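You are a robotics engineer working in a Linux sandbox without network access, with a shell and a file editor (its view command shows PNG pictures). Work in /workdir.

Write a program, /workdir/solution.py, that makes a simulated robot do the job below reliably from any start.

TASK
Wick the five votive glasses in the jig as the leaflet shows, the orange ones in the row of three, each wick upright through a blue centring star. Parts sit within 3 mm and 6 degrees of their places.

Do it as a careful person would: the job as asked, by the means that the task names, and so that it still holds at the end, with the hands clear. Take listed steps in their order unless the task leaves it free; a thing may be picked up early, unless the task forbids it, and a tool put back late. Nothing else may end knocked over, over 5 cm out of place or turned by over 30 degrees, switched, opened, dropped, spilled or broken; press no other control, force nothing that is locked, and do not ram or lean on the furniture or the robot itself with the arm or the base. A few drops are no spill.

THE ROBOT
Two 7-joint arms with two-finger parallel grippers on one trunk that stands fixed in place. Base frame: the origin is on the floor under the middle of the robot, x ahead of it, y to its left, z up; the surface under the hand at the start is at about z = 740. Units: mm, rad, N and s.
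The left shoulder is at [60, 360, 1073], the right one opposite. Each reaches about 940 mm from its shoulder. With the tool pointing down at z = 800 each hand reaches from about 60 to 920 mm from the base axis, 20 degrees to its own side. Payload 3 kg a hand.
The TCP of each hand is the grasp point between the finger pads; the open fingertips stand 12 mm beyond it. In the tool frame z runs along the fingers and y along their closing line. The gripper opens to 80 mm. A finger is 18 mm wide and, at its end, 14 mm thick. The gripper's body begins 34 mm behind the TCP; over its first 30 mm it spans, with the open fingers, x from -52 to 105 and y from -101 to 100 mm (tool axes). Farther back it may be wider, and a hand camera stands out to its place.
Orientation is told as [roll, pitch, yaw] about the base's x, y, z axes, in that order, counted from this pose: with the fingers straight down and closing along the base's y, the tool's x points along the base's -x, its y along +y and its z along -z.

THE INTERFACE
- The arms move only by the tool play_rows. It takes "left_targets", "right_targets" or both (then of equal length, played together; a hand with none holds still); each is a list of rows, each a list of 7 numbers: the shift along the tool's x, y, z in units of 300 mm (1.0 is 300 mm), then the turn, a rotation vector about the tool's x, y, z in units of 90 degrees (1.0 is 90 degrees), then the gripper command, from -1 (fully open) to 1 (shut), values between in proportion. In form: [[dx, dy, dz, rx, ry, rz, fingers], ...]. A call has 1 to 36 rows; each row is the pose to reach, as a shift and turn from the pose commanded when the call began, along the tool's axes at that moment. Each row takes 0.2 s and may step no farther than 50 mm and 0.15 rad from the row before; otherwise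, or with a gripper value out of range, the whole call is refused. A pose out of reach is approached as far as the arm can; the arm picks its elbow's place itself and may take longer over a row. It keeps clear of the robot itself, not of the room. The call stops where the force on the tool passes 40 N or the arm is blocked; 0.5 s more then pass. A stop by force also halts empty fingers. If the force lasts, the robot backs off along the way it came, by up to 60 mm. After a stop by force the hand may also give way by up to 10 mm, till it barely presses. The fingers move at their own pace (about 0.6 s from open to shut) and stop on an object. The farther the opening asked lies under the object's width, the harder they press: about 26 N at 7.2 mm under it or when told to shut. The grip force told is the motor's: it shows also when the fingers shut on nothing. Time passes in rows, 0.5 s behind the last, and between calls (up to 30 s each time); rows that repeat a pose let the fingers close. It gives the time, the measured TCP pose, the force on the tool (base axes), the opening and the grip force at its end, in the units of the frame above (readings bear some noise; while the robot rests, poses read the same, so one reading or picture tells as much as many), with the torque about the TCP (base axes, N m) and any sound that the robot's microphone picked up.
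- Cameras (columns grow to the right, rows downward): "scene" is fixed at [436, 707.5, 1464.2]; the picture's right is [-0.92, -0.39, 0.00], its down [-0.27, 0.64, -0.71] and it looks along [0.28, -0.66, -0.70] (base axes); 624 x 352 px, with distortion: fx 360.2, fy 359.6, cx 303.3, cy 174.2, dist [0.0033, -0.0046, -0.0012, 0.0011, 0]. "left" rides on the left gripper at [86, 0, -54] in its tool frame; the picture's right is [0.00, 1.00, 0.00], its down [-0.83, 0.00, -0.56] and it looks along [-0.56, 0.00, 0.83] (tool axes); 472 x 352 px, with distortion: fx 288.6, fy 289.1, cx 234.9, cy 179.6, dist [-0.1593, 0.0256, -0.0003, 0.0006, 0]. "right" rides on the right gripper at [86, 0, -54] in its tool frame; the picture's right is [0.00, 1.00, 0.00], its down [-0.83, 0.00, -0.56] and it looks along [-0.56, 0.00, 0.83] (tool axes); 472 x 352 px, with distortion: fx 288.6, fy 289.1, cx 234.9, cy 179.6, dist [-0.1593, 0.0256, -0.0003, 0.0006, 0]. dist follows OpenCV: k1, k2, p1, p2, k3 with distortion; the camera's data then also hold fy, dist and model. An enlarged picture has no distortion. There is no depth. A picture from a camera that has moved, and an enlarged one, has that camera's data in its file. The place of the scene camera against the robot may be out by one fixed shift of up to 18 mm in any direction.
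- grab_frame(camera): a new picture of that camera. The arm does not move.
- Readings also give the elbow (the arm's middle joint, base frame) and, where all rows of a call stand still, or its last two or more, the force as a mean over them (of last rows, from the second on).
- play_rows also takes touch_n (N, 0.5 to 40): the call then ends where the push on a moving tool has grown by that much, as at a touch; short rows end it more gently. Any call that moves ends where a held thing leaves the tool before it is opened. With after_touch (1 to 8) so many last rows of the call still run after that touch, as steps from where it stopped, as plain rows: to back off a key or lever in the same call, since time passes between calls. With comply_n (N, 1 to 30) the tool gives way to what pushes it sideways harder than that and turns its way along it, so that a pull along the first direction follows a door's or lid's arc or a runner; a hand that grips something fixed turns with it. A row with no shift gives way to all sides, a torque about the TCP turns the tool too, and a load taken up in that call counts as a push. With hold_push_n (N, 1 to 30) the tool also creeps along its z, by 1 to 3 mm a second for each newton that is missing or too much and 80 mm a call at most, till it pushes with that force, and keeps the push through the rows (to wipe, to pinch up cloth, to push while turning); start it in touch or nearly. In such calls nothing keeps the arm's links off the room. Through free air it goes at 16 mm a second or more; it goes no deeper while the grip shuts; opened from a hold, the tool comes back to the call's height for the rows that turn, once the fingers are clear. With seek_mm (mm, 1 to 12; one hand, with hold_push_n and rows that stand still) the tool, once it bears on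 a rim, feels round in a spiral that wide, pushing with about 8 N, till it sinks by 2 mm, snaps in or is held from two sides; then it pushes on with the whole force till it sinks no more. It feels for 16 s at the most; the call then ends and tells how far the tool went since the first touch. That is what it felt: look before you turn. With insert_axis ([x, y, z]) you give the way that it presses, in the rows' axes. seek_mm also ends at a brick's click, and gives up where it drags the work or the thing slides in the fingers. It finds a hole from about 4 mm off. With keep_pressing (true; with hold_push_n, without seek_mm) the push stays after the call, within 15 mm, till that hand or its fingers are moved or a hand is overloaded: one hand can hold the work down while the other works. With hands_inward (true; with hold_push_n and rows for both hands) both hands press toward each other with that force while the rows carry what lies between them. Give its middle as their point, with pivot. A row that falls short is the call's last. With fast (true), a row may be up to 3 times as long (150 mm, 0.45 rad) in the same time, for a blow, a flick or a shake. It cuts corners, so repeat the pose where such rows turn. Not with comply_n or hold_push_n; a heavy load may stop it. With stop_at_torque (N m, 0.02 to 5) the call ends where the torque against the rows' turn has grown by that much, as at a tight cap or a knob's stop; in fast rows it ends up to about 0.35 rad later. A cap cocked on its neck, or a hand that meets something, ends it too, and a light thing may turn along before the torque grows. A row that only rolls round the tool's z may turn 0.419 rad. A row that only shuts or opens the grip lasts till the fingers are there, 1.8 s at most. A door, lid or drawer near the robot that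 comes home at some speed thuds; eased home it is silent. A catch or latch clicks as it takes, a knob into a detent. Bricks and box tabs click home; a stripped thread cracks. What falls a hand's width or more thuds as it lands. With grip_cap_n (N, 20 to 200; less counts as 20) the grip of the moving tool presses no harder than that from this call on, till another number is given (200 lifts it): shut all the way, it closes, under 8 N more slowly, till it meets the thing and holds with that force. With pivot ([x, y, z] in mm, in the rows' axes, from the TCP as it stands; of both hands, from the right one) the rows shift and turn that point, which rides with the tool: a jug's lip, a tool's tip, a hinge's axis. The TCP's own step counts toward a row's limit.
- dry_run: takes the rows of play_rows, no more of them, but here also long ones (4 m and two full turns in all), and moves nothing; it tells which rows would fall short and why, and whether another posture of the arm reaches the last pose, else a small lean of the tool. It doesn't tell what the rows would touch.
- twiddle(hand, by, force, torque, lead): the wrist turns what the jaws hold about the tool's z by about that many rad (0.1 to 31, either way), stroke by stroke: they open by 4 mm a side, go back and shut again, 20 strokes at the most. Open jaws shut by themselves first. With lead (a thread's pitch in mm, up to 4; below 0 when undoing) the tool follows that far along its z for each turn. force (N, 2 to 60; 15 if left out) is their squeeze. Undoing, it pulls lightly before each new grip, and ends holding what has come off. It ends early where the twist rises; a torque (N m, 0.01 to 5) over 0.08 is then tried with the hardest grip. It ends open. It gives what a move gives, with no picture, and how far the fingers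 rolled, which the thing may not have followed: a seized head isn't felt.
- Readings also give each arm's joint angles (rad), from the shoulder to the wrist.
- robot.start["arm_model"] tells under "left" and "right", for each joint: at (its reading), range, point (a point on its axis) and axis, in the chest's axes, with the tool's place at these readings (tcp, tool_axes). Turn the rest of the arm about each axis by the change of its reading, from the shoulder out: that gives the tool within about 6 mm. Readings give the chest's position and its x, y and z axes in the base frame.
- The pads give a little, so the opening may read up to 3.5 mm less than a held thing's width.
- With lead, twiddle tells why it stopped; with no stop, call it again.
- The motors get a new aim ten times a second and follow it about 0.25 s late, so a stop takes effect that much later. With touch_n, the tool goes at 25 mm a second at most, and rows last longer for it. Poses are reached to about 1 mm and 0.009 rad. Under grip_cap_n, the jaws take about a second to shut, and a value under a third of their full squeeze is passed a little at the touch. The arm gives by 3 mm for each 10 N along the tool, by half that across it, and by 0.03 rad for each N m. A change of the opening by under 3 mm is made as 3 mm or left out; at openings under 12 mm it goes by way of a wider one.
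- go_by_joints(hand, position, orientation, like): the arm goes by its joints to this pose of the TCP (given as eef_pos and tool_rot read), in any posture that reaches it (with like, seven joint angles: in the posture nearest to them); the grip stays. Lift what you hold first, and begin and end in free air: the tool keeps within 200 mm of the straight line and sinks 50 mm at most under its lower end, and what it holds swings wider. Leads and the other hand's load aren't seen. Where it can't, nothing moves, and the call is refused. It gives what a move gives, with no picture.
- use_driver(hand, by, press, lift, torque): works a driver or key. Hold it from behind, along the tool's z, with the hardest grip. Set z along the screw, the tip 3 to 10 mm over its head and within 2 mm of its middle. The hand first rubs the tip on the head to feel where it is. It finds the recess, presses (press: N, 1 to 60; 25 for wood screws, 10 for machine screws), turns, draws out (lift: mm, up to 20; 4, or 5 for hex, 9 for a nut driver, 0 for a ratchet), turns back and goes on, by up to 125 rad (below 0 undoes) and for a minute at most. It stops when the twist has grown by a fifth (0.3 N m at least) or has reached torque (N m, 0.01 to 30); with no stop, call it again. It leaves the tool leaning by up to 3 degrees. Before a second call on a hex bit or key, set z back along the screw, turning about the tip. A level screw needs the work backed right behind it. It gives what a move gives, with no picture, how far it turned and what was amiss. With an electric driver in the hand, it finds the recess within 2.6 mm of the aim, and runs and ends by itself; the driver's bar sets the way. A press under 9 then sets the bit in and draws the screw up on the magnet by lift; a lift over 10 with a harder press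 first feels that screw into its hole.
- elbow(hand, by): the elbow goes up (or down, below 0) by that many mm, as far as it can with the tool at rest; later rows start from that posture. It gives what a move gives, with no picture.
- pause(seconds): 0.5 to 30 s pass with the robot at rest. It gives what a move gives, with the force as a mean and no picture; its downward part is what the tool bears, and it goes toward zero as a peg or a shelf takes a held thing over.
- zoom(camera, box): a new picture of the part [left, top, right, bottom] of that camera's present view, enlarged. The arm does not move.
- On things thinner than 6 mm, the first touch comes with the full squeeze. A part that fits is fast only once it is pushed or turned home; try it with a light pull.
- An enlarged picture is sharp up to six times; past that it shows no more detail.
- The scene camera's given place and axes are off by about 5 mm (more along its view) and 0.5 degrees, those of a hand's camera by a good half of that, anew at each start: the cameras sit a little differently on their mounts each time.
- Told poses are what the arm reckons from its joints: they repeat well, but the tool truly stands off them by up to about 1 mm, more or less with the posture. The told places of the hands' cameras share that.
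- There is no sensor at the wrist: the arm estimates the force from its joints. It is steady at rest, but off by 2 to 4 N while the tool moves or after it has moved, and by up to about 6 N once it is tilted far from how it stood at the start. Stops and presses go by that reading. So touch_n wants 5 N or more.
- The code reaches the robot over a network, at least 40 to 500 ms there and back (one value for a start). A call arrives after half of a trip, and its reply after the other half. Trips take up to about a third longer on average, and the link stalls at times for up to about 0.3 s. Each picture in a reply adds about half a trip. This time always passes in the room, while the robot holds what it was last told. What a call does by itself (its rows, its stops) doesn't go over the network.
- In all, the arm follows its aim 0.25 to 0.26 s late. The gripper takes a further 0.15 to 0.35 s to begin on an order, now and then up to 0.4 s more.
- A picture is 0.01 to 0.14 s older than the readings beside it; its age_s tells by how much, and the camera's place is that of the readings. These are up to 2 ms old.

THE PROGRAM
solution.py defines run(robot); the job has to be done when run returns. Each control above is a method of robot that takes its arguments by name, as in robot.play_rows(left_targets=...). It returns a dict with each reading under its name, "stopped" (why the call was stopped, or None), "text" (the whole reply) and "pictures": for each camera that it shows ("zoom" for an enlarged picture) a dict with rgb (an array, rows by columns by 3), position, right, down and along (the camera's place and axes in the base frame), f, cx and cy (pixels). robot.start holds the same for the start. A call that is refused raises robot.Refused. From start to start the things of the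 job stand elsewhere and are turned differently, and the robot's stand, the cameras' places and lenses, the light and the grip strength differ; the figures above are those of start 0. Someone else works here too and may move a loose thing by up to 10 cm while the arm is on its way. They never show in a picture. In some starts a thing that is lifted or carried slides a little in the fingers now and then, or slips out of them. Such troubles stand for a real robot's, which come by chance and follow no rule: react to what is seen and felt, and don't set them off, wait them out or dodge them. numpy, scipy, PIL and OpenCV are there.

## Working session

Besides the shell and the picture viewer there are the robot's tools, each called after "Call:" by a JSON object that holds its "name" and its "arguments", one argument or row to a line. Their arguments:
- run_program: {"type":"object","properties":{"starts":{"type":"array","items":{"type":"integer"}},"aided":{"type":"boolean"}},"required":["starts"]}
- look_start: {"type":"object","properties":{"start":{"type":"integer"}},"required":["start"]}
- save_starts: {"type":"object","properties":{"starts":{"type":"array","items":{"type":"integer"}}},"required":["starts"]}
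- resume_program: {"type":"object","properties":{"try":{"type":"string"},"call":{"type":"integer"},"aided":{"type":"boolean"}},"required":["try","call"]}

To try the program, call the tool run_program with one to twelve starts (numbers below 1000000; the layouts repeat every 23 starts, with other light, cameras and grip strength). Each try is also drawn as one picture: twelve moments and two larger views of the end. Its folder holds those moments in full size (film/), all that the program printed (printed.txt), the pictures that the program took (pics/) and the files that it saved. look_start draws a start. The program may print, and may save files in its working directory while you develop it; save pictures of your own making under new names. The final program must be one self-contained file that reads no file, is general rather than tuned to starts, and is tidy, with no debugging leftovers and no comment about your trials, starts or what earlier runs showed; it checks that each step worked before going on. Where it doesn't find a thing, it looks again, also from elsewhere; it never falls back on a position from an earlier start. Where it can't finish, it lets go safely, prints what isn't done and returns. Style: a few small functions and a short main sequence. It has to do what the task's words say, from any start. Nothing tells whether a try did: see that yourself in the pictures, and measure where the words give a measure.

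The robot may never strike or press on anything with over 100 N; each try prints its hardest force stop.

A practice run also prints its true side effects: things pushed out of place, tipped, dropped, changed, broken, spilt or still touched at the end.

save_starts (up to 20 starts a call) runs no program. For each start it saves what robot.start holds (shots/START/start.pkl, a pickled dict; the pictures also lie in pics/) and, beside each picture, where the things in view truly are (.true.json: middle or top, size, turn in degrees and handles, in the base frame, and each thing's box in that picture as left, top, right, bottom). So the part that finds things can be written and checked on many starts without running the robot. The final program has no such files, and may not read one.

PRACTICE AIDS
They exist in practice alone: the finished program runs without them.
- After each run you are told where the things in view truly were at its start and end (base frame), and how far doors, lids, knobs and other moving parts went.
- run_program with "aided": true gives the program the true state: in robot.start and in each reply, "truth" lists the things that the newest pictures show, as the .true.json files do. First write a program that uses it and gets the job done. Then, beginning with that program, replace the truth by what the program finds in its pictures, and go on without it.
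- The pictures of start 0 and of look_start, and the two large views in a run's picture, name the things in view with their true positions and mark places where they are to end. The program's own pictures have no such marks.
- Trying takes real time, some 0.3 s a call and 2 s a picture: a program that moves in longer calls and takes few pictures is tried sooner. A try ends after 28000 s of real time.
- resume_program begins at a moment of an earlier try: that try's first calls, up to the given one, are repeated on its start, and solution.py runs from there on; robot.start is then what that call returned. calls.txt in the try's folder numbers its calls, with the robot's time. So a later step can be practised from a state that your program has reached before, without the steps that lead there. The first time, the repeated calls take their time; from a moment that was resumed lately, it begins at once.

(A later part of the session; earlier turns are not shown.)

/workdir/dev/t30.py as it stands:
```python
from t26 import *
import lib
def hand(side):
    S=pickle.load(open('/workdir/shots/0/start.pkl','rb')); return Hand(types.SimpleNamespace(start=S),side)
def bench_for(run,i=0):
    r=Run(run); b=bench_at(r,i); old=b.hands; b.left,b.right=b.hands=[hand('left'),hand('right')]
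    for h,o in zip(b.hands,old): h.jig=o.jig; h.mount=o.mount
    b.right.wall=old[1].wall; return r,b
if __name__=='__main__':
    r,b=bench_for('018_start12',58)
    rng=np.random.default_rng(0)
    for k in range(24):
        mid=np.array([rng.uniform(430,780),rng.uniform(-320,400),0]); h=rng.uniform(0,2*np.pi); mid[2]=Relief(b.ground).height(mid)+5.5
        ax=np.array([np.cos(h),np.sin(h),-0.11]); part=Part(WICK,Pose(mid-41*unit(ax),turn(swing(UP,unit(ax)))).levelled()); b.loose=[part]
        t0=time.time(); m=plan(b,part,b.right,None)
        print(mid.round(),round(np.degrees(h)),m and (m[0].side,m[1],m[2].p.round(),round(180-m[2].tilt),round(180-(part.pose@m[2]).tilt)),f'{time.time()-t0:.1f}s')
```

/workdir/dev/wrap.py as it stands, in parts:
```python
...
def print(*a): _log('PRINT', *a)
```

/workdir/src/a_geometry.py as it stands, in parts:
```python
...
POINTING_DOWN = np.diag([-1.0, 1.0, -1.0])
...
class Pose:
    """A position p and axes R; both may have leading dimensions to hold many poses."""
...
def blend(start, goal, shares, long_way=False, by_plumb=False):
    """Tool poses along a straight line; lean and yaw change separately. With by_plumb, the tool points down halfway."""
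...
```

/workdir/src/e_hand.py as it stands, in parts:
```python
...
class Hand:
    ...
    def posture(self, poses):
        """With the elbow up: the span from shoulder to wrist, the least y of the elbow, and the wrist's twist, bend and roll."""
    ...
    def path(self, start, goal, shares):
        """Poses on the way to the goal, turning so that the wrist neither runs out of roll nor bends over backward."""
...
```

Call:
{"name": "run_program", "arguments": {
  "starts": [61,62,63,71,72,73],
  "aided": true
}}

```text
start 61: the program ran to its end; ended at 2182 s after 1264 calls; force stops 0; side effects: none; picture: runs/022_start61/film.png
truly, at the start (base frame, mm): wicking jig middle [628.0, 115.0, 755.0], turned -90.0 degrees; votive glass middle [745.0, 221.0, 765.0], turned -1.0 degrees; votive wick middle [758.0, -83.0, 792.0], turned 90.0 degrees; wick centring star middle [625.0, -64.0, 760.0], turned -178.0 degrees; votive glass middle [699.0, 500.0, 784.0], turned 107.0 degrees; votive wick middle [758.0, -129.0, 792.0], turned 90.0 degrees; wick centring star middle [673.0, -175.0, 765.0], turned -90.0 degrees; votive glass middle [681.0, 334.0, 784.0], turned -21.0 degrees; votive wick middle [758.0, -175.0, 792.0], turned 90.0 degrees; wick centring star middle [674.0, -250.0, 764.0], turned -90.0 degrees; votive glass middle [760.0, 389.0, 784.0], turned -178.0 degrees; votive wick middle [758.0, -221.0, 792.0], turned 90.0 degrees; wick centring star middle [583.0, -135.0, 764.0], turned -90.0 degrees; votive glass middle [532.0, 381.0, 784.0], turned 152.0 degrees; votive wick middle [758.0, -267.0, 792.0], turned 90.0 degrees; wick centring star middle [584.0, -215.0, 764.0], turned -90.0 degrees
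truly, at the end (base frame, mm): wicking jig middle [628.0, 115.0, 755.0], turned -90.0 degrees; votive glass middle [664.0, 21.0, 786.0], turned -115.0 degrees; votive wick middle [588.0, 67.0, 803.0], turned 121.0 degrees; wick centring star middle [593.0, 68.0, 820.0], turned -90.0 degrees; votive glass middle [664.0, 115.0, 786.0], turned 89.0 degrees; votive wick middle [664.0, 21.0, 803.0], turned 102.0 degrees; wick centring star middle [662.0, 120.0, 820.0], turned 30.0 degrees; votive glass middle [664.0, 209.0, 786.0], turned -40.0 degrees; votive wick middle [665.0, 115.0, 803.0], turned 79.0 degrees; wick centring star middle [670.0, 21.0, 820.0], turned -90.0 degrees; votive glass middle [588.0, 67.0, 786.0], turned 102.0 degrees; votive wick middle [665.0, 209.0, 803.0], turned 62.0 degrees; wick centring star middle [593.0, 162.0, 820.0], turned -90.0 degrees; votive glass middle [588.0, 162.0, 786.0], turned 102.0 degrees; votive wick middle [588.0, 163.0, 803.0], turned 134.0 degrees; wick centring star middle [662.0, 213.0, 820.0], turned 30.0 degrees

start 62: the program ran to its end; ended at 2046 s after 1130 calls; force stops 0; side effects: none; picture: runs/022_start62/film.png
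truly, at the start (base frame, mm): wicking jig middle [689.0, 108.0, 755.0], turned -173.0 degrees; votive glass middle [752.0, 333.0, 784.0], turned 20.0 degrees; votive wick middle [808.0, -83.0, 792.0], turned 90.0 degrees; wick centring star middle [723.0, -100.0, 764.0], turned -90.0 degrees; votive glass middle [791.0, 422.0, 784.0], turned 70.0 degrees; votive wick middle [808.0, -129.0, 792.0], turned 90.0 degrees; wick centring star middle [724.0, -175.0, 765.0], turned -90.0 degrees; votive glass middle [709.0, 546.0, 777.0], turned -5.0 degrees; votive wick middle [808.0, -175.0, 792.0], turned 90.0 degrees; wick centring star middle [645.0, -243.0, 764.0], turned 18.0 degrees; votive glass middle [709.0, 463.0, 784.0], turned 73.0 degrees; votive wick middle [808.0, -221.0, 792.0], turned 90.0 degrees; wick centring star middle [634.0, -87.0, 764.0], turned -27.0 degrees; votive glass middle [638.0, 383.0, 784.0], turned -81.0 degrees; votive wick middle [808.0, -267.0, 792.0], turned 90.0 degrees; wick centring star middle [532.0, -81.0, 750.0], turned -177.0 degrees
truly, at the end (base frame, mm): wicking jig middle [689.0, 108.0, 755.0], turned -173.0 degrees; votive glass middle [787.0, 84.0, 786.0], turned 52.0 degrees; votive wick middle [600.0, 61.0, 803.0], turned 111.0 degrees; wick centring star middle [695.0, 67.0, 820.0], turned -173.0 degrees; votive glass middle [694.0, 72.0, 786.0], turned 29.0 degrees; votive wick middle [731.0, 154.0, 803.0], turned 130.0 degrees; wick centring star middle [732.0, 148.0, 820.0], turned -173.0 degrees; votive glass middle [601.0, 61.0, 786.0], turned -14.0 degrees; votive wick middle [694.0, 73.0, 803.0], turned 92.0 degrees; wick centring star middle [642.0, 146.0, 820.0], turned -53.0 degrees; votive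 glass middle [638.0, 142.0, 786.0], turned 36.0 degrees; votive wick middle [638.0, 143.0, 803.0], turned 149.0 degrees; wick centring star middle [788.0, 79.0, 820.0], turned -173.0 degrees; votive glass middle [731.0, 154.0, 786.0], turned -104.0 degrees; votive wick middle [787.0, 85.0, 803.0], turned 175.0 degrees; wick centring star middle [605.0, 64.0, 820.0], turned -52.0 degrees

start 63: the program ran to its end; ended at 4141 s after 2423 calls; force stops 0; side effects: none; picture: runs/022_start63/film.png
truly, at the start (base frame, mm): wicking jig middle [622.0, 106.0, 755.0], turned 0.0 degrees; votive glass middle [633.0, 449.0, 784.0], turned -131.0 degrees; votive wick middle [758.0, -83.0, 792.0], turned 90.0 degrees; wick centring star middle [673.0, -100.0, 764.0], turned -90.0 degrees; votive glass middle [734.0, 470.0, 784.0], turned 83.0 degrees; votive wick middle [758.0, -129.0, 792.0], turned 90.0 degrees; wick centring star middle [674.0, -175.0, 765.0], turned -90.0 degrees; votive glass middle [757.0, 340.0, 784.0], turned -134.0 degrees; votive wick middle [758.0, -175.0, 792.0], turned 90.0 degrees; wick centring star middle [681.0, -251.0, 764.0], turned 99.0 degrees; votive glass middle [643.0, 549.0, 777.0], turned -31.0 degrees; votive wick middle [758.0, -221.0, 792.0], turned 90.0 degrees; wick centring star middle [577.0, -114.0, 764.0], turned -59.0 degrees; votive glass middle [537.0, 307.0, 784.0], turned -22.0 degrees; votive wick middle [758.0, -267.0, 792.0], turned 90.0 degrees; wick centring star middle [596.0, -248.0, 764.0], turned -86.0 degrees
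truly, at the end (base frame, mm): wicking jig middle [622.0, 106.0, 755.0], turned 0.0 degrees; votive glass middle [528.0, 143.0, 786.0], turned -148.0 degrees; votive wick middle [574.0, 66.0, 803.0], turned 111.0 degrees; wick centring star middle [716.0, 148.0, 820.0], turned 1.0 degrees; votive glass middle [623.0, 143.0, 786.0], turned 57.0 degrees; votive wick middle [622.0, 143.0, 803.0], turned 85.0 degrees; wick centring star middle [623.0, 149.0, 820.0], turned -1.0 degrees; votive glass middle [717.0, 141.0, 786.0], turned 165.0 degrees; votive wick middle [717.0, 142.0, 803.0], turned 60.0 degrees; wick centring star middle [578.0, 63.0, 820.0], turned -122.0 degrees; votive glass middle [669.0, 66.0, 786.0], turned -18.0 degrees; votive wick middle [669.0, 67.0, 803.0], turned 99.0 degrees; wick centring star middle [528.0, 150.0, 820.0], turned 0.0 degrees; votive glass middle [574.0, 66.0, 786.0], turned -59.0 degrees; votive wick middle [528.0, 143.0, 803.0], turned 102.0 degrees; wick centring star middle [611.0, -34.0, 751.0], turned 105.0 degrees

start 71: the program ran to its end; ended at 2511 s after 1406 calls; force stops 1, the hardest at 57 N; side effects: none; picture: runs/022_start71/film.png
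truly, at the start (base frame, mm): wicking jig middle [620.0, 66.0, 755.0], turned 149.0 degrees; votive glass middle [701.0, 379.0, 784.0], turned -83.0 degrees; votive wick middle [758.0, -133.0, 792.0], turned 90.0 degrees; wick centring star middle [670.0, -130.0, 764.0], turned -81.0 degrees; votive glass middle [682.0, 535.0, 765.0], turned -174.0 degrees; votive wick middle [758.0, -179.0, 792.0], turned 90.0 degrees; wick centring star middle [674.0, -225.0, 765.0], turned -90.0 degrees; votive glass middle [705.0, 284.0, 784.0], turned 134.0 degrees; votive wick middle [758.0, -225.0, 792.0], turned 90.0 degrees; wick centring star middle [674.0, -300.0, 764.0], turned -90.0 degrees; votive glass middle [625.0, 429.0, 784.0], turned 73.0 degrees; votive wick middle [758.0, -271.0, 792.0], turned 90.0 degrees; wick centring star middle [572.0, -168.0, 764.0], turned -147.0 degrees; votive glass middle [537.0, 309.0, 784.0], turned -18.0 degrees; votive wick middle [758.0, -317.0, 792.0], turned 90.0 degrees; wick centring star middle [585.0, -289.0, 764.0], turned 144.0 degrees
truly, at the end (base frame, mm): wicking jig middle [620.0, 66.0, 755.0], turned 149.0 degrees; votive glass middle [521.0, 83.0, 786.0], turned -110.0 degrees; votive wick middle [520.0, 84.0, 803.0], turned 34.0 degrees; wick centring star middle [606.0, 124.0, 820.0], turned -91.0 degrees; votive glass middle [683.0, -13.0, 786.0], turned -177.0 degrees; votive wick middle [681.0, 78.0, 803.0], turned 74.0 degrees; wick centring star middle [526.0, 84.0, 820.0], turned -91.0 degrees; votive glass middle [602.0, 36.0, 786.0], turned 105.0 degrees; wick centring star middle [679.0, 82.0, 820.0], turned 30.0 degrees; votive glass middle [600.0, 124.0, 786.0], turned -50.0 degrees; wick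 centring star middle [688.0, -12.0, 820.0], turned -90.0 degrees; votive glass middle [681.0, 77.0, 786.0], turned -63.0 degrees; votive wick middle [600.0, 125.0, 803.0], turned 73.0 degrees; wick centring star middle [600.0, 31.0, 820.0], turned 149.0 degrees; wick board middle [658.0, -225.0, 747.0], turned -90.0 degrees; napkin middle [658.0, -468.0, 756.0], its own corners [[635.0, -511.0, 740.0], [580.0, -457.0, 744.0], [618.0, -352.0, 769.0], [755.0, -531.0, 741.0]], 34% lying open

start 72: the program ran to its end; ended at 8267 s after 4083 calls; force stops 1, the hardest at 40 N; side effects: none; picture: runs/022_start72/film.png
truly, at the start (base frame, mm): wicking jig middle [662.0, 83.0, 755.0], turned 1.0 degrees; votive glass middle [690.0, 305.0, 784.0], turned -36.0 degrees; votive wick middle [758.0, -83.0, 792.0], turned 90.0 degrees; wick centring star middle [674.0, -100.0, 764.0], turned -90.0 degrees; votive glass middle [623.0, 584.0, 765.0], turned 5.0 degrees; votive wick middle [758.0, -129.0, 792.0], turned 90.0 degrees; wick centring star middle [673.0, -175.0, 765.0], turned -90.0 degrees; votive glass middle [608.0, 225.0, 765.0], turned -174.0 degrees; votive wick middle [758.0, -175.0, 792.0], turned 90.0 degrees; wick centring star middle [674.0, -250.0, 764.0], turned -90.0 degrees; votive glass middle [603.0, 446.0, 784.0], turned -24.0 degrees; votive wick middle [758.0, -221.0, 792.0], turned 90.0 degrees; wick centring star middle [583.0, -135.0, 764.0], turned -90.0 degrees; votive glass middle [496.0, 428.0, 777.0], turned -8.0 degrees; votive wick middle [758.0, -267.0, 792.0], turned 90.0 degrees; wick centring star middle [593.0, -231.0, 764.0], turned -136.0 degrees
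truly, at the end (base frame, mm): wicking jig middle [662.0, 83.0, 755.0], turned 1.0 degrees; votive glass middle [756.0, 120.0, 786.0], turned -42.0 degrees; votive wick middle [757.0, 120.0, 803.0], turned 68.0 degrees; wick centring star middle [673.0, -100.0, 764.0], turned -90.0 degrees; votive glass middle [662.0, 119.0, 786.0], turned -99.0 degrees; votive wick middle [616.0, 42.0, 803.0], turned 100.0 degrees; wick centring star middle [673.0, -175.0, 765.0], turned -90.0 degrees; votive glass middle [567.0, 118.0, 786.0], turned -149.0 degrees; votive wick middle [567.0, 119.0, 803.0], turned 121.0 degrees; wick centring star middle [673.0, -250.0, 764.0], turned -90.0 degrees; votive glass middle [709.0, 43.0, 786.0], turned 147.0 degrees; votive wick middle [560.0, 128.0, 803.0], turned 102.0 degrees; wick centring star middle [583.0, -135.0, 764.0], turned -90.0 degrees; votive glass middle [616.0, 42.0, 786.0], turned -112.0 degrees; votive wick middle [662.0, 120.0, 803.0], turned 60.0 degrees; wick centring star middle [593.0, -231.0, 764.0], turned -136.0 degrees

start 73: the program ran to its end; ended at 2719 s after 1304 calls; force stops 0; side effects: none; picture: runs/022_start73/film.png
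truly, at the start (base frame, mm): wicking jig middle [628.0, 115.0, 755.0], turned -90.0 degrees; votive glass middle [732.0, 397.0, 784.0], turned -88.0 degrees; votive wick middle [758.0, -83.0, 792.0], turned 90.0 degrees; wick centring star middle [809.0, -141.0, 755.0], turned -170.0 degrees; votive glass middle [755.0, 475.0, 784.0], turned -13.0 degrees; votive wick middle [758.0, -129.0, 792.0], turned 90.0 degrees; wick centring star middle [663.0, -92.0, 764.0], turned 114.0 degrees; votive glass middle [751.0, 225.0, 765.0], turned 179.0 degrees; votive wick middle [758.0, -175.0, 792.0], turned 90.0 degrees; wick centring star middle [701.0, -230.0, 765.0], turned 117.0 degrees; votive glass middle [628.0, 528.0, 784.0], turned -153.0 degrees; votive wick middle [758.0, -221.0, 792.0], turned 90.0 degrees; wick centring star middle [584.0, -135.0, 764.0], turned -90.0 degrees; votive glass middle [513.0, 381.0, 784.0], turned 44.0 degrees; votive wick middle [758.0, -267.0, 792.0], turned 90.0 degrees; wick centring star middle [570.0, -255.0, 764.0], turned -76.0 degrees
truly, at the end (base frame, mm): wicking jig middle [628.0, 115.0, 755.0], turned -90.0 degrees; votive glass middle [664.0, 115.0, 786.0], turned -173.0 degrees; votive wick middle [758.0, -83.0, 792.0], turned 90.0 degrees; wick centring star middle [809.0, -141.0, 755.0], turned -170.0 degrees; votive glass middle [664.0, 22.0, 786.0], turned -82.0 degrees; votive wick middle [758.0, -129.0, 792.0], turned 90.0 degrees; wick centring star middle [663.0, -92.0, 764.0], turned 114.0 degrees; votive glass middle [665.0, 209.0, 786.0], turned -179.0 degrees; votive wick middle [758.0, -175.0, 792.0], turned 90.0 degrees; wick centring star middle [701.0, -230.0, 765.0], turned 117.0 degrees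; votive glass middle [588.0, 163.0, 786.0], turned 164.0 degrees; votive wick middle [758.0, -221.0, 792.0], turned 90.0 degrees; wick centring star middle [584.0, -135.0, 764.0], turned -90.0 degrees; votive glass middle [478.0, 341.0, 765.0], turned 58.0 degrees; votive wick middle [758.0, -267.0, 792.0], turned 90.0 degrees; wick centring star middle [570.0, -255.0, 764.0], turned -76.0 degrees
```

```bash
cd /workdir; cat > dev/sd <<'E'
#!/bin/sh
# drops, troubles and loose lists of a run
grep -h 'PRINT\|CRASH\|END\|LOOSE\|Error\|HAND_OVER\|STOP.*N ' /workdir/runs/$1/log.txt | grep -v "slipped out\|changed by as" | sed -e 's/ q \[[^]]*\]//' -e 's/  */ /g' -e 's/\[ /[/g' -e 's/\. / /g' -e 's/\.\]/]/g' -e 's/ [0-9]*s\]/]/' -e 's/PRINT //' | awk '{ if ($2=="LOOSE") {o=$1" L n="; n=split($0,a,/ [ogws]\[/); o=o (n-1); s=$0; while (match(s,/[ogws]\[[^]]*\]\/[0-9]+/)) {t=substr(s,RSTART,RLENGTH); s=substr(s,RSTART+RLENGTH); split(t,b,"/"); if (b[2]>12) o=o" "t}; print o} else print }' | uniq -f1 | head -${3:-40} | cut -c1-${2:-170}
E
chmod +x dev/sd; for s in 63 72 73; do echo == $s; dev/sd 022_start$s; done
```

```text
== 63
[51] L n=15 g[644 549 777]/25
[240] DROP wick [758 -174 938]
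[266] L n=10
[292] DROP wick [587 38 938]
[326] L n=10
[438] DROP wick [587 58 921]
[477] L n=7
[531] DROP wick [673 53 921]
[569] L n=6
[649] DROP star [601 -126 889]
[678] L n=4
[699] DROP star [616 41 890]
[726] L n=4 s[603 -41 753]/172
[811] DROP star [613 -40 889]
[1012] L n=1 s[598 -37 753]/173
[1017] no hand can take the star
[1221] L n=1 s[620 -52 760]/22
[1245] DROP star [614 -27 894]
[1459] L n=1 s[597 -37 753]/175
[1464] no hand can take the star
[1676] L n=1 s[597 -37 753]/172
[1681] no hand can take the star
[1893] L n=1 s[598 -37 753]/173
[1898] no hand can take the star
[2110] L n=1
[2150] no star was found
[2175] L n=1 s[606 -35 754]/171
[2180] no hand can take the star
[2204] L n=1 s[605 -35 753]/174
[2210] no hand can take the star
[2235] L n=1 s[606 -35 753]/172
[2240] no hand can take the star
[2264] L n=1 s[606 -35 753]/171
[2270] no hand can take the star
[2295] L n=1 s[606 -35 753]/171
[2300] no hand can take the star
[2324] L n=1 s[606 -35 753]/171
[2330] no hand can take the star
[2356] L n=1 s[606 -35 754]/172
[2361] no hand can take the star
== 72
[50] L n=15 o[608 224 765]/90 o[623 582 766]/87 g[496 426 777]/25
[225] DROP green glass [603 445 899]
[252] L n=12 g[496 427 776]/24
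[277] DROP green glass [612 120 899]
[303] L n=12 g[551 227 766]/87 g[496 426 777]/25
[427] DROP wick [631 16 937]
[463] L n=10
[485] DROP wick [567 117 920]
[525] L n=10
[556] DROP wick [682 37 938]
[599] L n=9
[689] DROP wick [521 199 949]
[726] L n=8
[749] DROP wick [646 156 949]
[777] L n=8 w[619 208 749]/95
[865] the fingers missed the wick
[902] L n=6 w[618 209 749]/93
[927] DROP wick [562 132 910]
[1186] L n=5
[1193] no wick was found
[1432] L n=5
[1439] no wick was found
[1697] L n=5
[1704] no wick was found
[1947] L n=5
[1954] no wick was found
[1993]  play l 10 [681.5, 727.4, 927.8] [1 -6 -50] w 79.9 F [-0.1, -1.2, -1.0] STOP stopped in row 10 (left hand): the force on the tool passed its limit at 40 N (the rea
[2214] L n=5
[2219] no wick was found
[2481] L n=5
[2488] no wick was found
[2758] L n=5
[2765] no wick was found
[3019] L n=5
[3026] no wick was found
[3288] L n=5
[3295] no wick was found
[3551] L n=5
[3558] no wick was found
[3810] L n=5
== 73
[51] L n=15 o[750 225 766]/90 s[808 -135 754]/19
[216] DROP green glass [513 381 852]
[249] L n=12 g[452 385 764]/92 s[808 -135 754]/19
[274] DROP green glass [593 205 895]
[301] L n=12 g[452 385 764]/92 s[808 -136 754]/19
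[358] the left hand stopped short: out of reach
[367] DROP green glass [442 333 824]
[392] L n=11 g[471 336 764]/90 s[808 -135 754]/19
[421] the left hand stopped short: out of reach
[460] L n=11 g[472 338 764]/90 s[808 -135 754]/18
[489] the left hand stopped short: out of reach
[537] L n=11 g[472 337 765]/90 s[808 -135 754]/18
[568] the left hand stopped short: out of reach
[615] L n=11 g[474 338 764]/90 s[808 -135 754]/18
[646] the left hand stopped short: out of reach
[649] DROP green glass [459 106 832]
[685] L n=11 g[474 338 764]/90 s[808 -136 754]/18
[714] the left hand stopped short: out of reach
[753] L n=11 g[474 339 764]/90 s[808 -135 754]/18
[782] the left hand stopped short: out of reach
[785] DROP green glass [457 104 831]
[822] L n=11 g[476 339 764]/89 s[808 -135 754]/18
[852] the left hand stopped short: out of reach
[898] L n=11 g[476 340 765]/90 s[807 -135 755]/18
[928] the left hand stopped short: out of reach
[977] L n=11 g[476 341 764]/90 s[808 -136 755]/18
[1008] the left hand stopped short: out of reach
[1046] L n=11 g[476 341 764]/91 s[808 -135 754]/18
[1075] the left hand stopped short: out of reach
[1123] L n=11 g[477 341 765]/90 s[808 -135 754]/18
[1154] the left hand stopped short: out of reach
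[1193] L n=11 g[477 341 764]/90 s[808 -135 754]/18
[1222] the left hand stopped short: out of reach
[1260] L n=11 g[478 341 764]/90 s[808 -135 755]/18
[1289] the left hand stopped short: out of reach
[1304] Not done: wick in pocket 1, star in pocket 1, wick in pocket 2, star in pocket 2, wick in pocket 3, star in pocket 3, wick in pocket 4, star in pocket 4, green gla
[1304] END cpu 386 min elbow -354.1
```

```bash
cd /workdir; dev/rg 022_start73 410 432 190; echo; grep -B6 -A3 "passed its limit" runs/022_start71/log.txt | grep -v "fit#\|recognise" | head -14 | sed -e 's/  */ /g' | cut -c1-260; echo;  dev/rg 022_start72 1990 1996 260
```

```text
[410 860s]  play l 8 [442.3, 363.0, 832.4] [-17 -30 -18] w 70.0 q [-0.1 0.1 0 2.7 1.7 0.5 -2.1] 
[411 862s]  play l 3 [442.5, 363.1, 807.7] [-18 -30 -18] w 70.0 q [-0.1 0.2 0 2.7 1.8 0.5 -2.2] 
[413 865s]  play l 4 [458.3, 344.3, 770.6] [-17 -30 -17] w 70.0 q [-0 0.3 0 2.6 2 0.5 -2.3] {'touch_n': 9.0} 
[414 868s]  play l 3 [458.3, 344.3, 770.5] [-17 -30 -17] w 48.8 q [-0 0.3 0 2.6 2 0.5 -2.3] 
[414 868s] PUT left 96 goals [460 40 740] ax[0 0 100] yaw0.0
[415 869s]  play l 4 [458.4, 344.4, 831.3] [-17 -30 -17] w 48.8 q [-0 0.1 0.1 2.7 1.7 0.4 -2 ] 
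[416 872s]  play l 11 [457.6, 150.4, 832.9] [29 3 -70] w 48.8 q [1.3 0.6 -0.5 2.2 2.6 -0.4 -3 ] 
[417 874s]  go_b l 0 [457.8, 150.6, 833.1] [29 4 -70] w 48.8 q [1.1 0.5 -0.3 2.2 2.3 -0.4 -2.7] 
[418 876s]  play l 11 [456.8, 106.0, 830.9] [31 17 -78] w 48.8 q [1.4 0.8 -0.7 1.9 2.9 -0.6 -3.4] 
[418 876s] text: ['left hand out of reach, approached as far as the arm can: row 3 (row 3: joint 5, 6 at its end (1 is at the shoulder); short by 14.0 mm and 0.087 rad)']
[419 877s]  go_b l 0 [456.9, 106.2, 831.0] [31 17 -78] w 48.8 q [1.4 0.8 -0.7 1.9 2.8 -0.6 -3.4] 
[420 878s]  play l 10 [456.4, 104.4, 830.5] [31 17 -78] w 48.8 q [1.5 0.8 -0.7 1.9 2.8 -0.6 -3.4] 
[420 878s] text: ['left hand out of reach, approached as far as the arm can: row 1 (row 1: joint 5, 6 at its end (1 is at the shoulder); short by 6.0 mm and 0.035 rad)']
[421 879s]  go_b l 0 [456.3, 104.2, 830.2] [31 17 -78] w 48.8 q [1.5 0.8 -0.7 1.9 2.8 -0.6 -3.4] 
[421 879s] !! TROUBLE in put the left hand stopped short: out of reach
[421 879s] !! TROUBLE in advance the left hand stopped short: out of reach
[421 879s] PRINT the left hand stopped short: out of reach
[421 879s] PUT left 96 goals [460 40 740] ax[0 0 100] yaw0.0
[422 881s]  play l 3 [456.0, 104.8, 832.2] [31 17 -78] w 48.8 q [1.5 0.8 -0.7 1.9 2.8 -0.6 -3.4] 
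[423 882s]  go_b l 0 [456.1, 104.9, 832.1] [31 17 -78] w 48.8 q [1.5 0.8 -0.7 1.9 2.8 -0.6 -3.4] 
[424 883s]  play l 10 [455.3, 104.6, 831.8] [31 17 -79] w 48.8 q [1.5 0.8 -0.7 1.9 2.8 -0.6 -3.4] 
[424 883s] text: ['left hand out of reach, approached as far as the arm can: row 1 (row 1: joint 5, 6 at its end (1 is at the shoulder); short by 6.0 mm and 0.035 rad)']
[425 884s]  go_b l 0 [455.3, 104.5, 831.7] [31 17 -79] w 48.8 q [1.5 0.8 -0.7 1.9 2.8 -0.6 -3.4] 
[426 885s]  play l 10 [455.0, 102.9, 831.7] [32 18 -79] w 48.8 q [1.5 0.8 -0.7 1.9 2.8 -0.6 -3.4] 
[426 885s] text: ['left hand out of reach, approached as far as the arm can: row 1 (row 1: joint 5, 6 at its end (1 is at the shoulder); short by 5.0 mm and 0.035 rad)']
[427 886s]  go_b l 0 [455.0, 103.0, 831.4] [32 18 -79] w 48.8 q [1.5 0.8 -0.7 1.9 2.8 -0.6 -3.4] 
[427 886s] !! TROUBLE in put the left hand stopped short: out of reach
[427 886s] PUT left 1 goals [498.3 322.9 765.8] ax[-89.7 44.1 -1.3] yaw-26.2
[428 889s]  play l 8 [456.9, 232.4, 827.7] [17 -19 -54] w 48.8 q [1.2 0.3 -0.6 2.5 2.5 0 -2.8] 
[429 890s]  go_b l 0 [456.4, 232.4, 827.5] [17 -19 -54] w 48.8 q [1.2 0.3 -0.6 2.5 2.5 0 -2.8] 
[430 892s]  play l 7 [458.4, 344.1, 824.3] [-18 -30 -17] w 48.8 q [0.6 0.2 -0.6 2.7 1.8 0.5 -2 ] 
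[431 894s]  go_b l 0 [458.4, 343.9, 823.8] [-18 -30 -17] w 48.8 q [0.1 0.1 -0.1 2.7 1.8 0.5 -2.1] 
[432 896s]  play l 3 [458.8, 343.9, 817.7] [-17 -30 -18] w 48.8 q [0.1 0.2 -0.1 2.7 1.8 0.5 -2.1] 

[681 1224s] . play l 10 [517.3, 42.3, 910.8] [ -2. 1. -31.] w 79.7 F [-0.6, -2.1, -1.4] q [0.5 0.3 0.1 2.2 0. 0.7 0.1] 
[682 1227s] . play l 10 [531.6, 49.7, 910.6] [ 2. 1. -96.] w 79.7 F [0.1, -2.1, -1.0] q [ 0.4 0.3 0.2 2.2 -0.1 0.7 -1. ] 
[683 1229s] . play l 9 [545.5, 57.6, 911.2] [ -0. 6. -150.] w 79.7 F [0.1, -2.4, -1.2] q [ 0.3 0.3 0.3 2.2 -0.3 0.7 -1.8] 
[684 1229s] PICK right wick 2/12 [565.9 45.1 781.9] ax[-99.2 0.8 -12.4] yaw-0.5 tool [491.1 39.7 783. ] ax[ 11.1 49.9 -85.9] yaw179.5 theta 90
[685 1232s] . play r 7 [554.0, -151.2, 966.4] [15. -4. 1.] w 12.4 F [-1.0, -0.3, 0.9] q [ 0.4 0.1 -0.1 2.3 0.4 0.6 0.1] 
[686 1235s] . play r 7 [509.4, -24.4, 862.7] [33. -5. -2.] w 12.4 F [-0.3, -0.4, -0.6] q [-0.3 0.5 1. 2.4 0.6 0. -0.1] STOP stopped in row 7 (left hand): the force on the tool passed its limit at 57 N (the readings are from after the stop) (hand on the other a
[686 1235s] !! TROUBLE in pick the right hand stopped short: stopped in row 7 (left hand): the force on the tool passed its limit at 57 N (the readings are from after the stop) (hand on the other arm); the commanded pose is now the measured one
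[686 1235s] !! TROUBLE in advance the right hand stopped short: stopped in row 7 (left hand): the force on the tool passed its limit at 57 N (the readings are from after the stop) (hand on the other arm); the commanded pose is now the measured one
[686 1235s] PRINT the right hand stopped short: stopped in row 7 (left hand): the force on the tool passed its limit at 57 N (the readings are from after the stop) (hand on the other arm); the commanded pose is now the measured one
[687 1238s] . play l 12 [497.9, 315.5, 990.1] [ 3. 0. -77.] w 79.7 F [0.1, -3.1, -1.6] q [ 0. -0.2 0.1 2.6 -0. 0.8 -1.2] 
[688 1241s] . play l 12 [440.1, 529.3, 1100.2] [ 0. -1. -0.] w 79.7 F [0.3, -2.5, -1.3] q [-0.4 -0.4 -0.1 2.4 -0. 1.1 -0.4] 
[689 1243s] . play r 7 [568.6, -184.7, 1002.2] [13. -3. -0.] w 12.4 F [-0.8, 0.1, -0.3] q [-0.4 0. 0.7 2.3 0.3 0.8 0.1] 

[1990 3945s]  go_b l 0 [850.6, 213.8, 946.1] [0 17 -165] w 79.9 q [0.1 0.8 0.2 1.2 -0.3 0.8 -2.5] 
[1991 3945s] SEARCH wick [840 211 777]
[1992 3951s]  play l 10 [763.3, 481.8, 937.4] [10 3 -105] w 79.9 q [-0.2 0.6 0.1 1.7 0 0.7 -2 ] 
[1993 3954s]  play l 10 [681.5, 727.4, 927.8] [1 -6 -50] w 79.9 q [-0.4 0.7 -0.2 1.5 0.2 1 -1.5] STOP stopped in row 10 (left hand): the force on the tool passed its limit at 40 N (the readings are from after the stop); the commanded pose is now the measured o
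[1994 3956s]  play l 8 [622.9, 457.8, 957.8] [3 1 -77] w 79.9 q [-0.1 0.2 -0 2.2 -0 0.7 -1.5] 
[1995 3958s]  play l 8 [564.1, 187.3, 988.4] [0 6 -105] w 79.9 q [0.1 0.1 0.2 2.2 -0.1 0.9 -1.4] 
```

```bash
cd /workdir/dev; cat > /tmp/t.py <<'E'
import sys; sys.path.insert(0,'/workdir/dev')
from t32 import *
h=hand('left')
def P(p,r): return Pose(np.array(p,float),Rotation.from_euler('xyz',np.radians(r)).as_matrix()@POINTING_DOWN)
a=P([458.4,344.4,831.3],[-17,-30,-17]); m=P([457.6,150.4,832.9],[29,3,-70])
print(np.round(h.posture(a),2),np.round(h.posture(m),2))
g=P([456.5,-40,832],[30,30,-110])
for way in itertools.product((False,True),repeat=2):
    s,e,t,b,r=h.posture(blend(a,g,np.linspace(0,1,13),*way)); print(way,'\n tw',t.round(1),'\n be',b.round(2),'\n ro',r.round(1))
r=Run('022_start72'); V=r.D['views']
ids=[i for i,v in enumerate(V) if v['side']=='left' and v['p'][1]>450 and v['call']<2300]
print([(i,V[i]['p'].round().tolist()) for i in ids if V[i]['p'][1]>540][:12])
E
python3 /tmp/t.py; grep -n "416 872\|^\[41[5-6]" ../runs/022_start73/log.txt | head -3; ls ../runs/022_start72/film | head -20
```

```text
[323.82 357.39   1.77   0.43  -1.26] [365.72 292.53   1.41   0.41   1.37]
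(False, False) 
 tw [1.8 2.  2.2 2.4 2.7 2.4 2.1 1.9 1.8 1.6 1.5 1.4 1.3] 
 be [0.43 0.34 0.24 0.16 0.1  0.13 0.18 0.24 0.33 0.42 0.52 0.62 0.73] 
 ro [-1.3 -1.5 -1.7 -2.  -2.4  2.3  2.   1.8  1.6  1.3  1.1  0.9  0.7]
(False, True) 
 tw [1.8 1.5 0.3 0.2 0.  0.  0.  0.  0.1 0.4 0.8 1.1 1.3] 
 be [0.43 0.22 0.14 0.1  0.23 0.33 0.37 0.37 0.33 0.29 0.34 0.49 0.73] 
 ro [-1.3 -1.   0.1  0.1  0.2  0.1  0.  -0.   0.   0.2  0.5  0.7  0.7]
(True, False) 
 tw [1.8 2.  2.2 2.4 2.7 2.4 2.1 1.9 1.8 1.6 1.5 1.4 1.3] 
 be [0.43 0.34 0.24 0.16 0.1  0.13 0.18 0.24 0.33 0.42 0.52 0.62 0.73] 
 ro [-1.3 -1.  -0.7 -0.4 -0.3 -1.3 -1.2 -0.8 -0.5 -0.2  0.1  0.4  0.7]
(True, True) 
 tw [1.8 1.5 0.3 0.2 0.  0.  0.  0.  0.1 0.4 0.8 1.1 1.3] 
 be [0.43 0.22 0.14 0.1  0.23 0.33 0.37 0.37 0.33 0.29 0.34 0.49 0.73] 
 ro [-1.3 -0.4  1.1  1.6  2.3  2.7 -3.1 -2.6 -2.1 -1.4 -0.6  0.1  0.7]
[(22, [592.0, 582.0, 903.0]), (23, [623.0, 550.0, 902.0]), (24, [622.0, 614.0, 903.0]), (25, [619.0, 618.0, 805.0]), (321, [428.0, 555.0, 904.0]), (390, [428.0, 556.0, 905.0]), (462, [427.0, 555.0, 904.0]), (531, [426.0, 555.0, 905.0]), (603, [428.0, 556.0, 905.0])]
530:[415 869s]    . play l 4 [458.4, 344.4, 831.3] [-17. -30. -17.] w 48.8 F [2.0, -1.1, -0.9] q [-0.   0.1  0.1  2.7  1.7  0.4 -2. ]  
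531:[416 872s]    . play l 11 [457.6, 150.4, 832.9] [ 29.   3. -70.] w 48.8 F [4.0, -1.0, 0.7] q [ 1.3  0.6 -0.5  2.2  2.6 -0.4 -3. ]  
00_0s.png
01_120s.png
02_368s.png
03_807s.png
04_1248s.png
05_1917s.png
06_2909s.png
07_3595s.png
08_4417s.png
09_5430s.png
10_7045s.png
11_8267s.png
```

View /workdir/runs/022_start72/film.png

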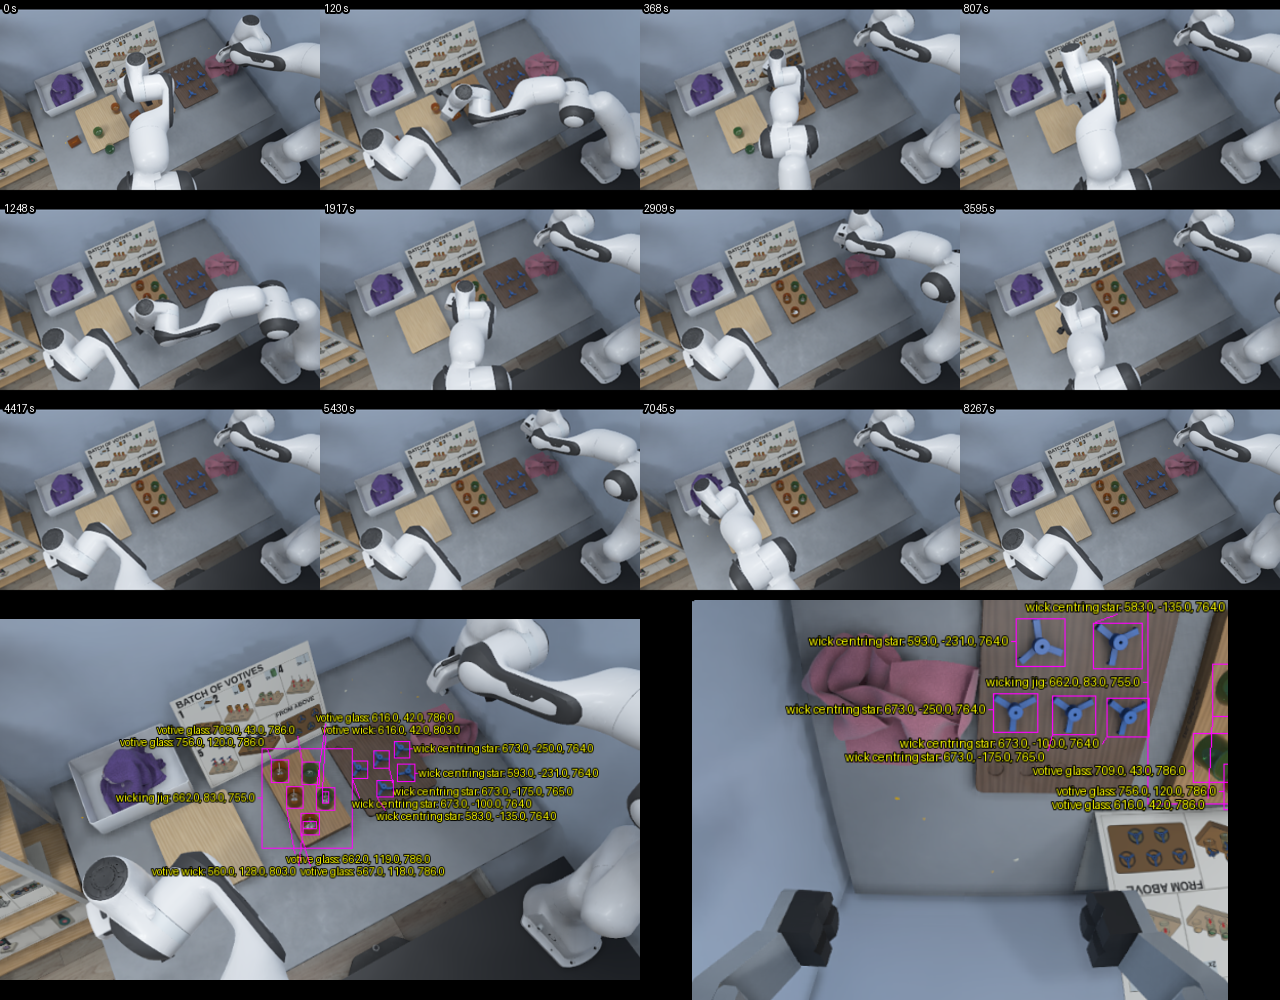

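```bash
cd /workdir; grep "SEARCH" runs/022_start63/log.txt | sed -n '1,6p'| cut -c1-80; dev/rg 022_start63 833 845 170 '   \. \|fit#' | grep -v "wick\|glass" | head; dev/rg 022_start63 1010 1020 170 '   \. ' | head -12; for s in 61 62 71; do echo == $s; dev/sd 022_start$s 120; done
```

```text
[326 556s] SEARCH wick [ 758. -128.  792.]
[477 817s] SEARCH wick [603.  46. 813.]
[569 983s] SEARCH wick [683.  28. 812.]
[844 1470s] SEARCH star [568. 160. 754.]
[853 1485s] SEARCH star [728. 160. 754.]
[865 1506s] SEARCH star [568.   0. 754.]
[837 1439s] recognise#383 star v [233, 234, 235, 238, 239, 242] [597.6 -36.1 763.5] ax[3.6 -10.9 -99.3] yaw6.6 d [-0.4 3.9 20.5] q0.48 err [0.3 -0.1 1.9] tilt 173.4/176 s
[837 1439s] recognise#384 star v [233, 234, 235, 236, 237, 242] [528.4 144.7 810.1] ax[-1.4 -1.7 100 ] yaw-0.1 d [-0.6 1.7 -4.6] q0.66 err [0.2 -0 0.7] tilt 1.2/0 spin -0
[837 1439s] recognise#385 star v [233, 234, 235, 236, 237, 242] [623.2 143.4 810.5] ax[-2 2.2 100 ] yaw118.9 d [1.2 0.4 -4.2] q0.62 err [0.1 0.1 0.9] tilt 1.7/0 spin -0.1
[837 1439s] recognise#386 star v [233, 234, 235, 236, 237, 238, 242] [716.6 142.7 809.9] ax[0.5 -2.5 100 ] yaw0.8 d [1.6 -0.3 -4.8] q0.62 err [0.6 -0.2 0.5] tilt 1.5/0 sp
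[837 1439s] recognise#387 star v [233, 234, 235, 238, 239, 242] [618 -55.8 749.9] ax[14.9 31.6 93.7] yaw87.7 d [-13 14.2 6.9] q0.44 err [0.3 -0 0.4] tilt 20.5/19 spin 0.7
[844 1470s] SEARCH star [568 160 754]
[844 1470s] recognise#388 star v [243, 244, 245] [622.6 143.7 810.6] ax[1.8 0.1 100 ] yaw119.0 d [0.6 -2.3 -4.1] q0.84 err [-0.1 0.1 1.1] tilt 1.0/0 spin -0.0
[844 1470s] recognise#389 star v [243, 244, 245] [528.7 144.8 810.4] ax[-2.3 -2.4 99.9] yaw-0.3 d [-0.3 -1.2 -4.3] q0.89 err [0.5 -0.1 1 ] tilt 1.9/0 spin -0.3
[844 1470s] recognise#390 star v [243, 245] [705.6 139.1 831.6] ax[-14 -67.6 -72.4] yaw14.8 d [14.6 -0.9 16.9] q0.40 
[844 1470s] recognise#391 star v [243, 244, 245] [639 109.5 799.8] ax[-19.2 21 -95.9] yaw13.6 d [2 5.5 27.1] q0.25 
[1012 1739s] SEARCH star [408 -320 754]
[1012 1739s] LOOSE s[598 -37 753]/173
[1012 1739s] ADVANCE slot 3 count 3
[1017 1746s] fit#400 jig v [297, 298] [621.4 106.7 740 ] ax[0 0 100] yaw-0.4 d [-1.1 -0 0 ] q0.46 
[1017 1746s] fit#401 green glass v [297, 298] [574.4 65.8 757.2] ax[0 0 100] yaw-0.4 d [0.3 -1.3 0.7] q0.66 
[1017 1746s] fit#402 wick v [297, 298] [574.7 65.1 763 ] ax[0 0 100] yaw-0.4 d [0.3 -0.7 0 ] q0.83 
[1017 1746s] fit#403 star v [297, 298] [570.5 68.8 797.6] ax[-6.5 8 99.5] yaw-0.7 d [-3.9 3.1 -12.4] q0.30 
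[1017 1746s] recognise#404 star v [297, 298] [567.7 71.4 798.2] ax[-14.4 -9.8 98.5] yaw0.7 d [-6.7 5.7 -19.8] q0.33 
[1017 1746s] !! TROUBLE in advance no hand can take the star
[1017 1746s] PRINT no hand can take the star
[1020 1753s] SURVEY
== 61
[65] L n=15 o[744 220 766]/90
[83] the fingers missed the orange glass
[120] L n=15 s[626 -59 759]/13
[173] the orange glass has been moved
[196] L n=14
[362] DROP wick [758 -175 937]
[406] L n=10
[429] DROP wick [691 96 938]
[468] L n=10
[585] DROP wick [686 -88 950]
[613] L n=7 s[626 -59 759]/14
[634] DROP wick [604 123 948]
[672] L n=7 s[625 -58 759]/13
[789] DROP star [598 -77 892]
[817] L n=4
[839] DROP star [615 -33 893]
[1059] L n=3 s[598 -58 764]/35
[1146] DROP star [494 133 883]
[1173] L n=2
[1264] All five glasses are wicked.
[1264] END cpu 264 min elbow -373.9
== 62
[63] L n=15 o[709 545 777]/27
[250] DROP wick [809 -82 921]
[285] L n=10
[311] DROP wick [635 -13 938]
[344] L n=10
[468] DROP wick [690 -65 950]
[494] L n=7 w[668 -102 765]/90
[517] DROP wick [620 69 949]
[545] L n=7 w[660 -107 766]/90
[569] DROP wick [730 152 920]
[608] L n=7 w[660 -106 766]/90
[670] L n=6
[724] DROP star [574 -50 890]
[753] L n=5 s[558 -77 755]/21
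[776] DROP star [553 -44 824]
[802] L n=5 s[558 -80 755]/20 s[565 -9 752]/177
[888] DROP star [707 -61 890]
[915] L n=4 s[558 -80 755]/19 s[711 -55 761]/18 s[565 -9 753]/178
[1033] HAND_OVER right
[1130] All five glasses are wicked.
[1130] END cpu 264 min elbow -374.0
== 71
[52] L n=15 o[682 535 764]/88
[227] DROP green glass [626 430 852]
[253] L n=11
[275] DROP green glass [600 124 852]
[314] L n=11 g[599 118 795]/37
[421] DROP wick [654 -68 921]
[446] L n=9
[469] DROP wick [601 36 920]
[509] L n=9
[534] DROP wick [554 53 948]
[572] L n=8 w[525 45 777]/97
[615] the fingers missed the wick
[655] L n=8 w[525 45 777]/97 s[588 -286 758]/174
[686]  play r 7 [509.4, -24.4, 862.7] [33 -5 -2] w 12.4 F [-0.3, -0.4, -0.6] STOP stopped in row 7 (left hand): the forc
[686] the right hand stopped short: stopped in row 7 (left hand): the force on the tool passed its limit at 57 N (the re
[728] L n=8 w[525 46 777]/97
[828] DROP wick [736 -206 949]
[853] L n=7
[874] DROP wick [704 -36 949]
[902] L n=7 w[742 -96 755]/84
[951] the fingers missed the wick
[978] L n=6 w[742 -96 755]/83
[997] the fingers missed the wick
[1023] L n=6 w[742 -94 756]/84
[1042] the fingers missed the wick
[1071] L n=6 w[742 -94 756]/84
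[1089] the fingers missed the wick
[1116] L n=6 w[742 -94 756]/84
[1135] the fingers missed the wick
[1162] L n=6 w[740 -96 756]/84
[1406] All five glasses are wicked.
[1406] END cpu 366 min elbow -388.8
```

```bash
cd /workdir; dev/rg 022_start61 76 86 200 'fit#'; dev/rg 022_start61 160 174 200 '   \. '; echo; dev/rg 022_start71 940 951 220 'fit#' | tail -7;  grep "PICK.*wick\|missed\|recognise.*wick.*tilt [789][0-9]\." runs/022_start71/log.txt | grep -v TROUBLE | awk '{n=substr($1,2)+0} n>=980 && n<1200' | grep -B1 -A1 PICK | sed -e 's/  */ /g' | cut -c1-210 | head -16
```

```text
[76 142s]  go_b l 0 [752.7, 229.8, 910.1] [2 1 -81] w 80.0 q [0.1 0.6 0.1 1.6 -0.1 0.9 -1.2] 
[77 145s]  play l 9 [765.6, 243.6, 908.0] [0 6 -135] w 80.0 q [-0 0.7 0.2 1.5 -0.3 0.9 -2 ] 
[78 145s] recognise#43 orange glass v [21, 22, 23] [744.9 250.8 764.5] ax[-1.7 -100 0.1] yaw-91.0 d [-0.1 0.4 -1.4] q0.88 err [-0.6 -0.2 -0.4] tilt 89.9/90
[78 145s] PICK left orange glass 60/74 [744.9 250.8 764.5] ax[-1.7 -100 0.1] yaw-91.0 tool [744.4 220.8 780.6] ax[-0 -0.1 -100 ] yaw179.0 theta 90
[79 148s]  play l 11 [755.3, 232.1, 867.7] [3 1 -68] w 74.0 q [0.1 0.7 0.1 1.6 -0.1 0.8 -0.9] 
[80 151s]  play l 11 [744.0, 220.7, 825.7] [0 0 -1] w 74.0 q [0.3 0.8 -0.1 1.6 0.1 0.8 0.1] 
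[82 154s]  play l 4 [744.2, 221.1, 780.4] [-0 0 -1] w 74.0 q [0.3 0.9 -0.1 1.6 0.2 0.7 0.1] {'touch_n': 9.0} 
[83 156s]  play l 3 [743.9, 221.2, 779.7] [-0 0 -1] w 43.2 q [0.3 0.9 -0.1 1.6 0.2 0.7 0.1] 
[83 156s] !! TROUBLE in pick the fingers missed the orange glass
[83 156s] PRINT the fingers missed the orange glass
[84 158s]  play l 3 [744.0, 221.2, 780.3] [-0 0 -1] w 55.4 q [0.3 0.9 -0.1 1.6 0.2 0.7 0.1] 
[85 159s]  play l 4 [744.3, 221.4, 838.7] [-0 0 -1] w 55.2 q [0.3 0.8 -0.1 1.6 0.1 0.8 0.1] 
[86 161s]  play l 8 [580.1, 388.0, 978.6] [-0 -0 -1] w 55.2 q [0.2 0 -0.3 2.3 0 0.8 -0.1] 
[161 291s] fit#88 jig v [46, 47] [628.2 115.1 740 ] ax[0 0 100] yaw-90.0 d [0.1 0.2 0 ] q0.88 
[161 291s] fit#89 orange glass v [46, 47] [667.3 115.5 756.8] ax[0 0 100] yaw-90.0 d [3.1 0.3 0.3] q0.12 
[161 291s] recognise#90 orange glass v [46, 47] [657.9 129.4 809.9] ax[-15.1 -22.4 -96.3] yaw56.0 d [-6.3 14.3 45.4] q0.28 
[170 307s] recognise#91 orange glass v [48, 49, 50] [698.9 500.2 753.6] ax[0 0.1 100 ] yaw73.4 d [0.8 1.8 -1.8] q0.89 err [-0 0.2 -0.4] tilt 0.1/0
[170 307s] PICK left orange glass 50/70 [698.9 500.2 753.6] ax[0 0.1 100 ] yaw73.4 tool [699 500.2 795.6] ax[-0 -0.1 -100 ] yaw148.4 theta 0
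[173 313s] fit#92 orange glass v [51] [697.4 500.5 753.6] ax[0 0.1 100 ] yaw73.4 d [-1.6 0.3 0 ] q0.17 
[173 313s] !! TROUBLE in pick the orange glass has been moved
[173 313s] !! TROUBLE in advance the orange glass has been moved
[173 313s] PRINT the orange glass has been moved
[174 316s] SURVEY

[947 1708s] PICK right wick 2/22 [709 -68.9 751.1] ax[77.1 -62.5 12.4] yaw-39.1 tool [752.6 -104.3 770 ] ax[-3.9 3.2 -99.9] yaw-39.1 theta 80
[948 1711s]  play r 6 [755.0, -106.2, 815.1] [0 -3 141] w 22.0 q [0.2 1 0.2 1.3 -0.2 1 -2 ] 
[950 1713s]  play r 4 [751.9, -104.2, 770.0] [0 -3 141] w 22.0 q [0.2 1 0.2 1.3 -0.2 0.9 -2 ] {'touch_n': 9.0} 
[951 1715s]  play r 3 [752.0, -104.3, 770.0] [0 -3 140] w 0.0 q [0.2 1 0.2 1.3 -0.2 0.9 -2 ] 
[951 1715s] !! TROUBLE in pick the fingers missed the wick
[951 1715s] !! TROUBLE in advance the fingers missed the wick
[951 1715s] PRINT the fingers missed the wick
[993 1794s] recognise#443 wick v [282, 283, 284] [710. -70.1 752.8] ax[ 77.8 -62.2 9. ] yaw-38.7 d [-0.3 -0.2 2.1] q0.88 err [-1.1 0.4 2.5] tilt 84.8/84
[993 1794s] PICK right wick 2/22 [710. -70.1 752.8] ax[ 77.8 -62.2 9. ] yaw-38.7 tool [ 754.3 -105.6 769.8] ax[ -6.6 5.3 -99.6] yaw-38.7 theta 80
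[997 1801s] PRINT the fingers missed the wick
--
[1038 1879s] recognise#473 wick v [298, 299, 300] [710.9 -67.6 752.7] ax[ 76.7 -63.5 9.3] yaw-39.6 d [-0.4 -0. 1.1] q0.92 err [-0.7 0.3 2.5] tilt 84.7/84
[1038 1879s] PICK right wick 2/22 [710.9 -67.6 752.7] ax[ 76.7 -63.5 9.3] yaw-39.6 tool [ 754.6 -103.8 769.9] ax[ -6.3 5.2 -99.7] yaw-39.6 theta 80
[1042 1886s] PRINT the fingers missed the wick
--
[1085 1965s] recognise#502 wick v [314, 315, 316] [710.6 -67.6 752.6] ax[ 76.7 -63.4 9.4] yaw-39.6 d [-0.5 0.1 1.7] q0.89 err [-0.9 0.4 2.5] tilt 84.6/84
[1085 1965s] PICK right wick 2/22 [710.6 -67.6 752.6] ax[ 76.7 -63.4 9.4] yaw-39.6 tool [ 754.3 -103.8 769.9] ax[ -6.2 5.1 -99.7] yaw-39.6 theta 80
[1089 1972s] PRINT the fingers missed the wick
--
[1131 2049s] recognise#531 wick v [330, 331, 332] [710.6 -67.7 752.9] ax[ 76.7 -63.4 9.5] yaw-39.6 d [-0.4 -0. 1.4] q0.90 err [-1. 0.3 2.8] tilt 84.5/84
[1131 2049s] PICK right wick 2/22 [710.6 -67.7 752.9] ax[ 76.7 -63.4 9.5] yaw-39.6 tool [ 754.3 -103.8 770.2] ax[ -6.1 5. -99.7] yaw-39.6 theta 80
[1135 2056s] PRINT the fingers missed the wick
--
```

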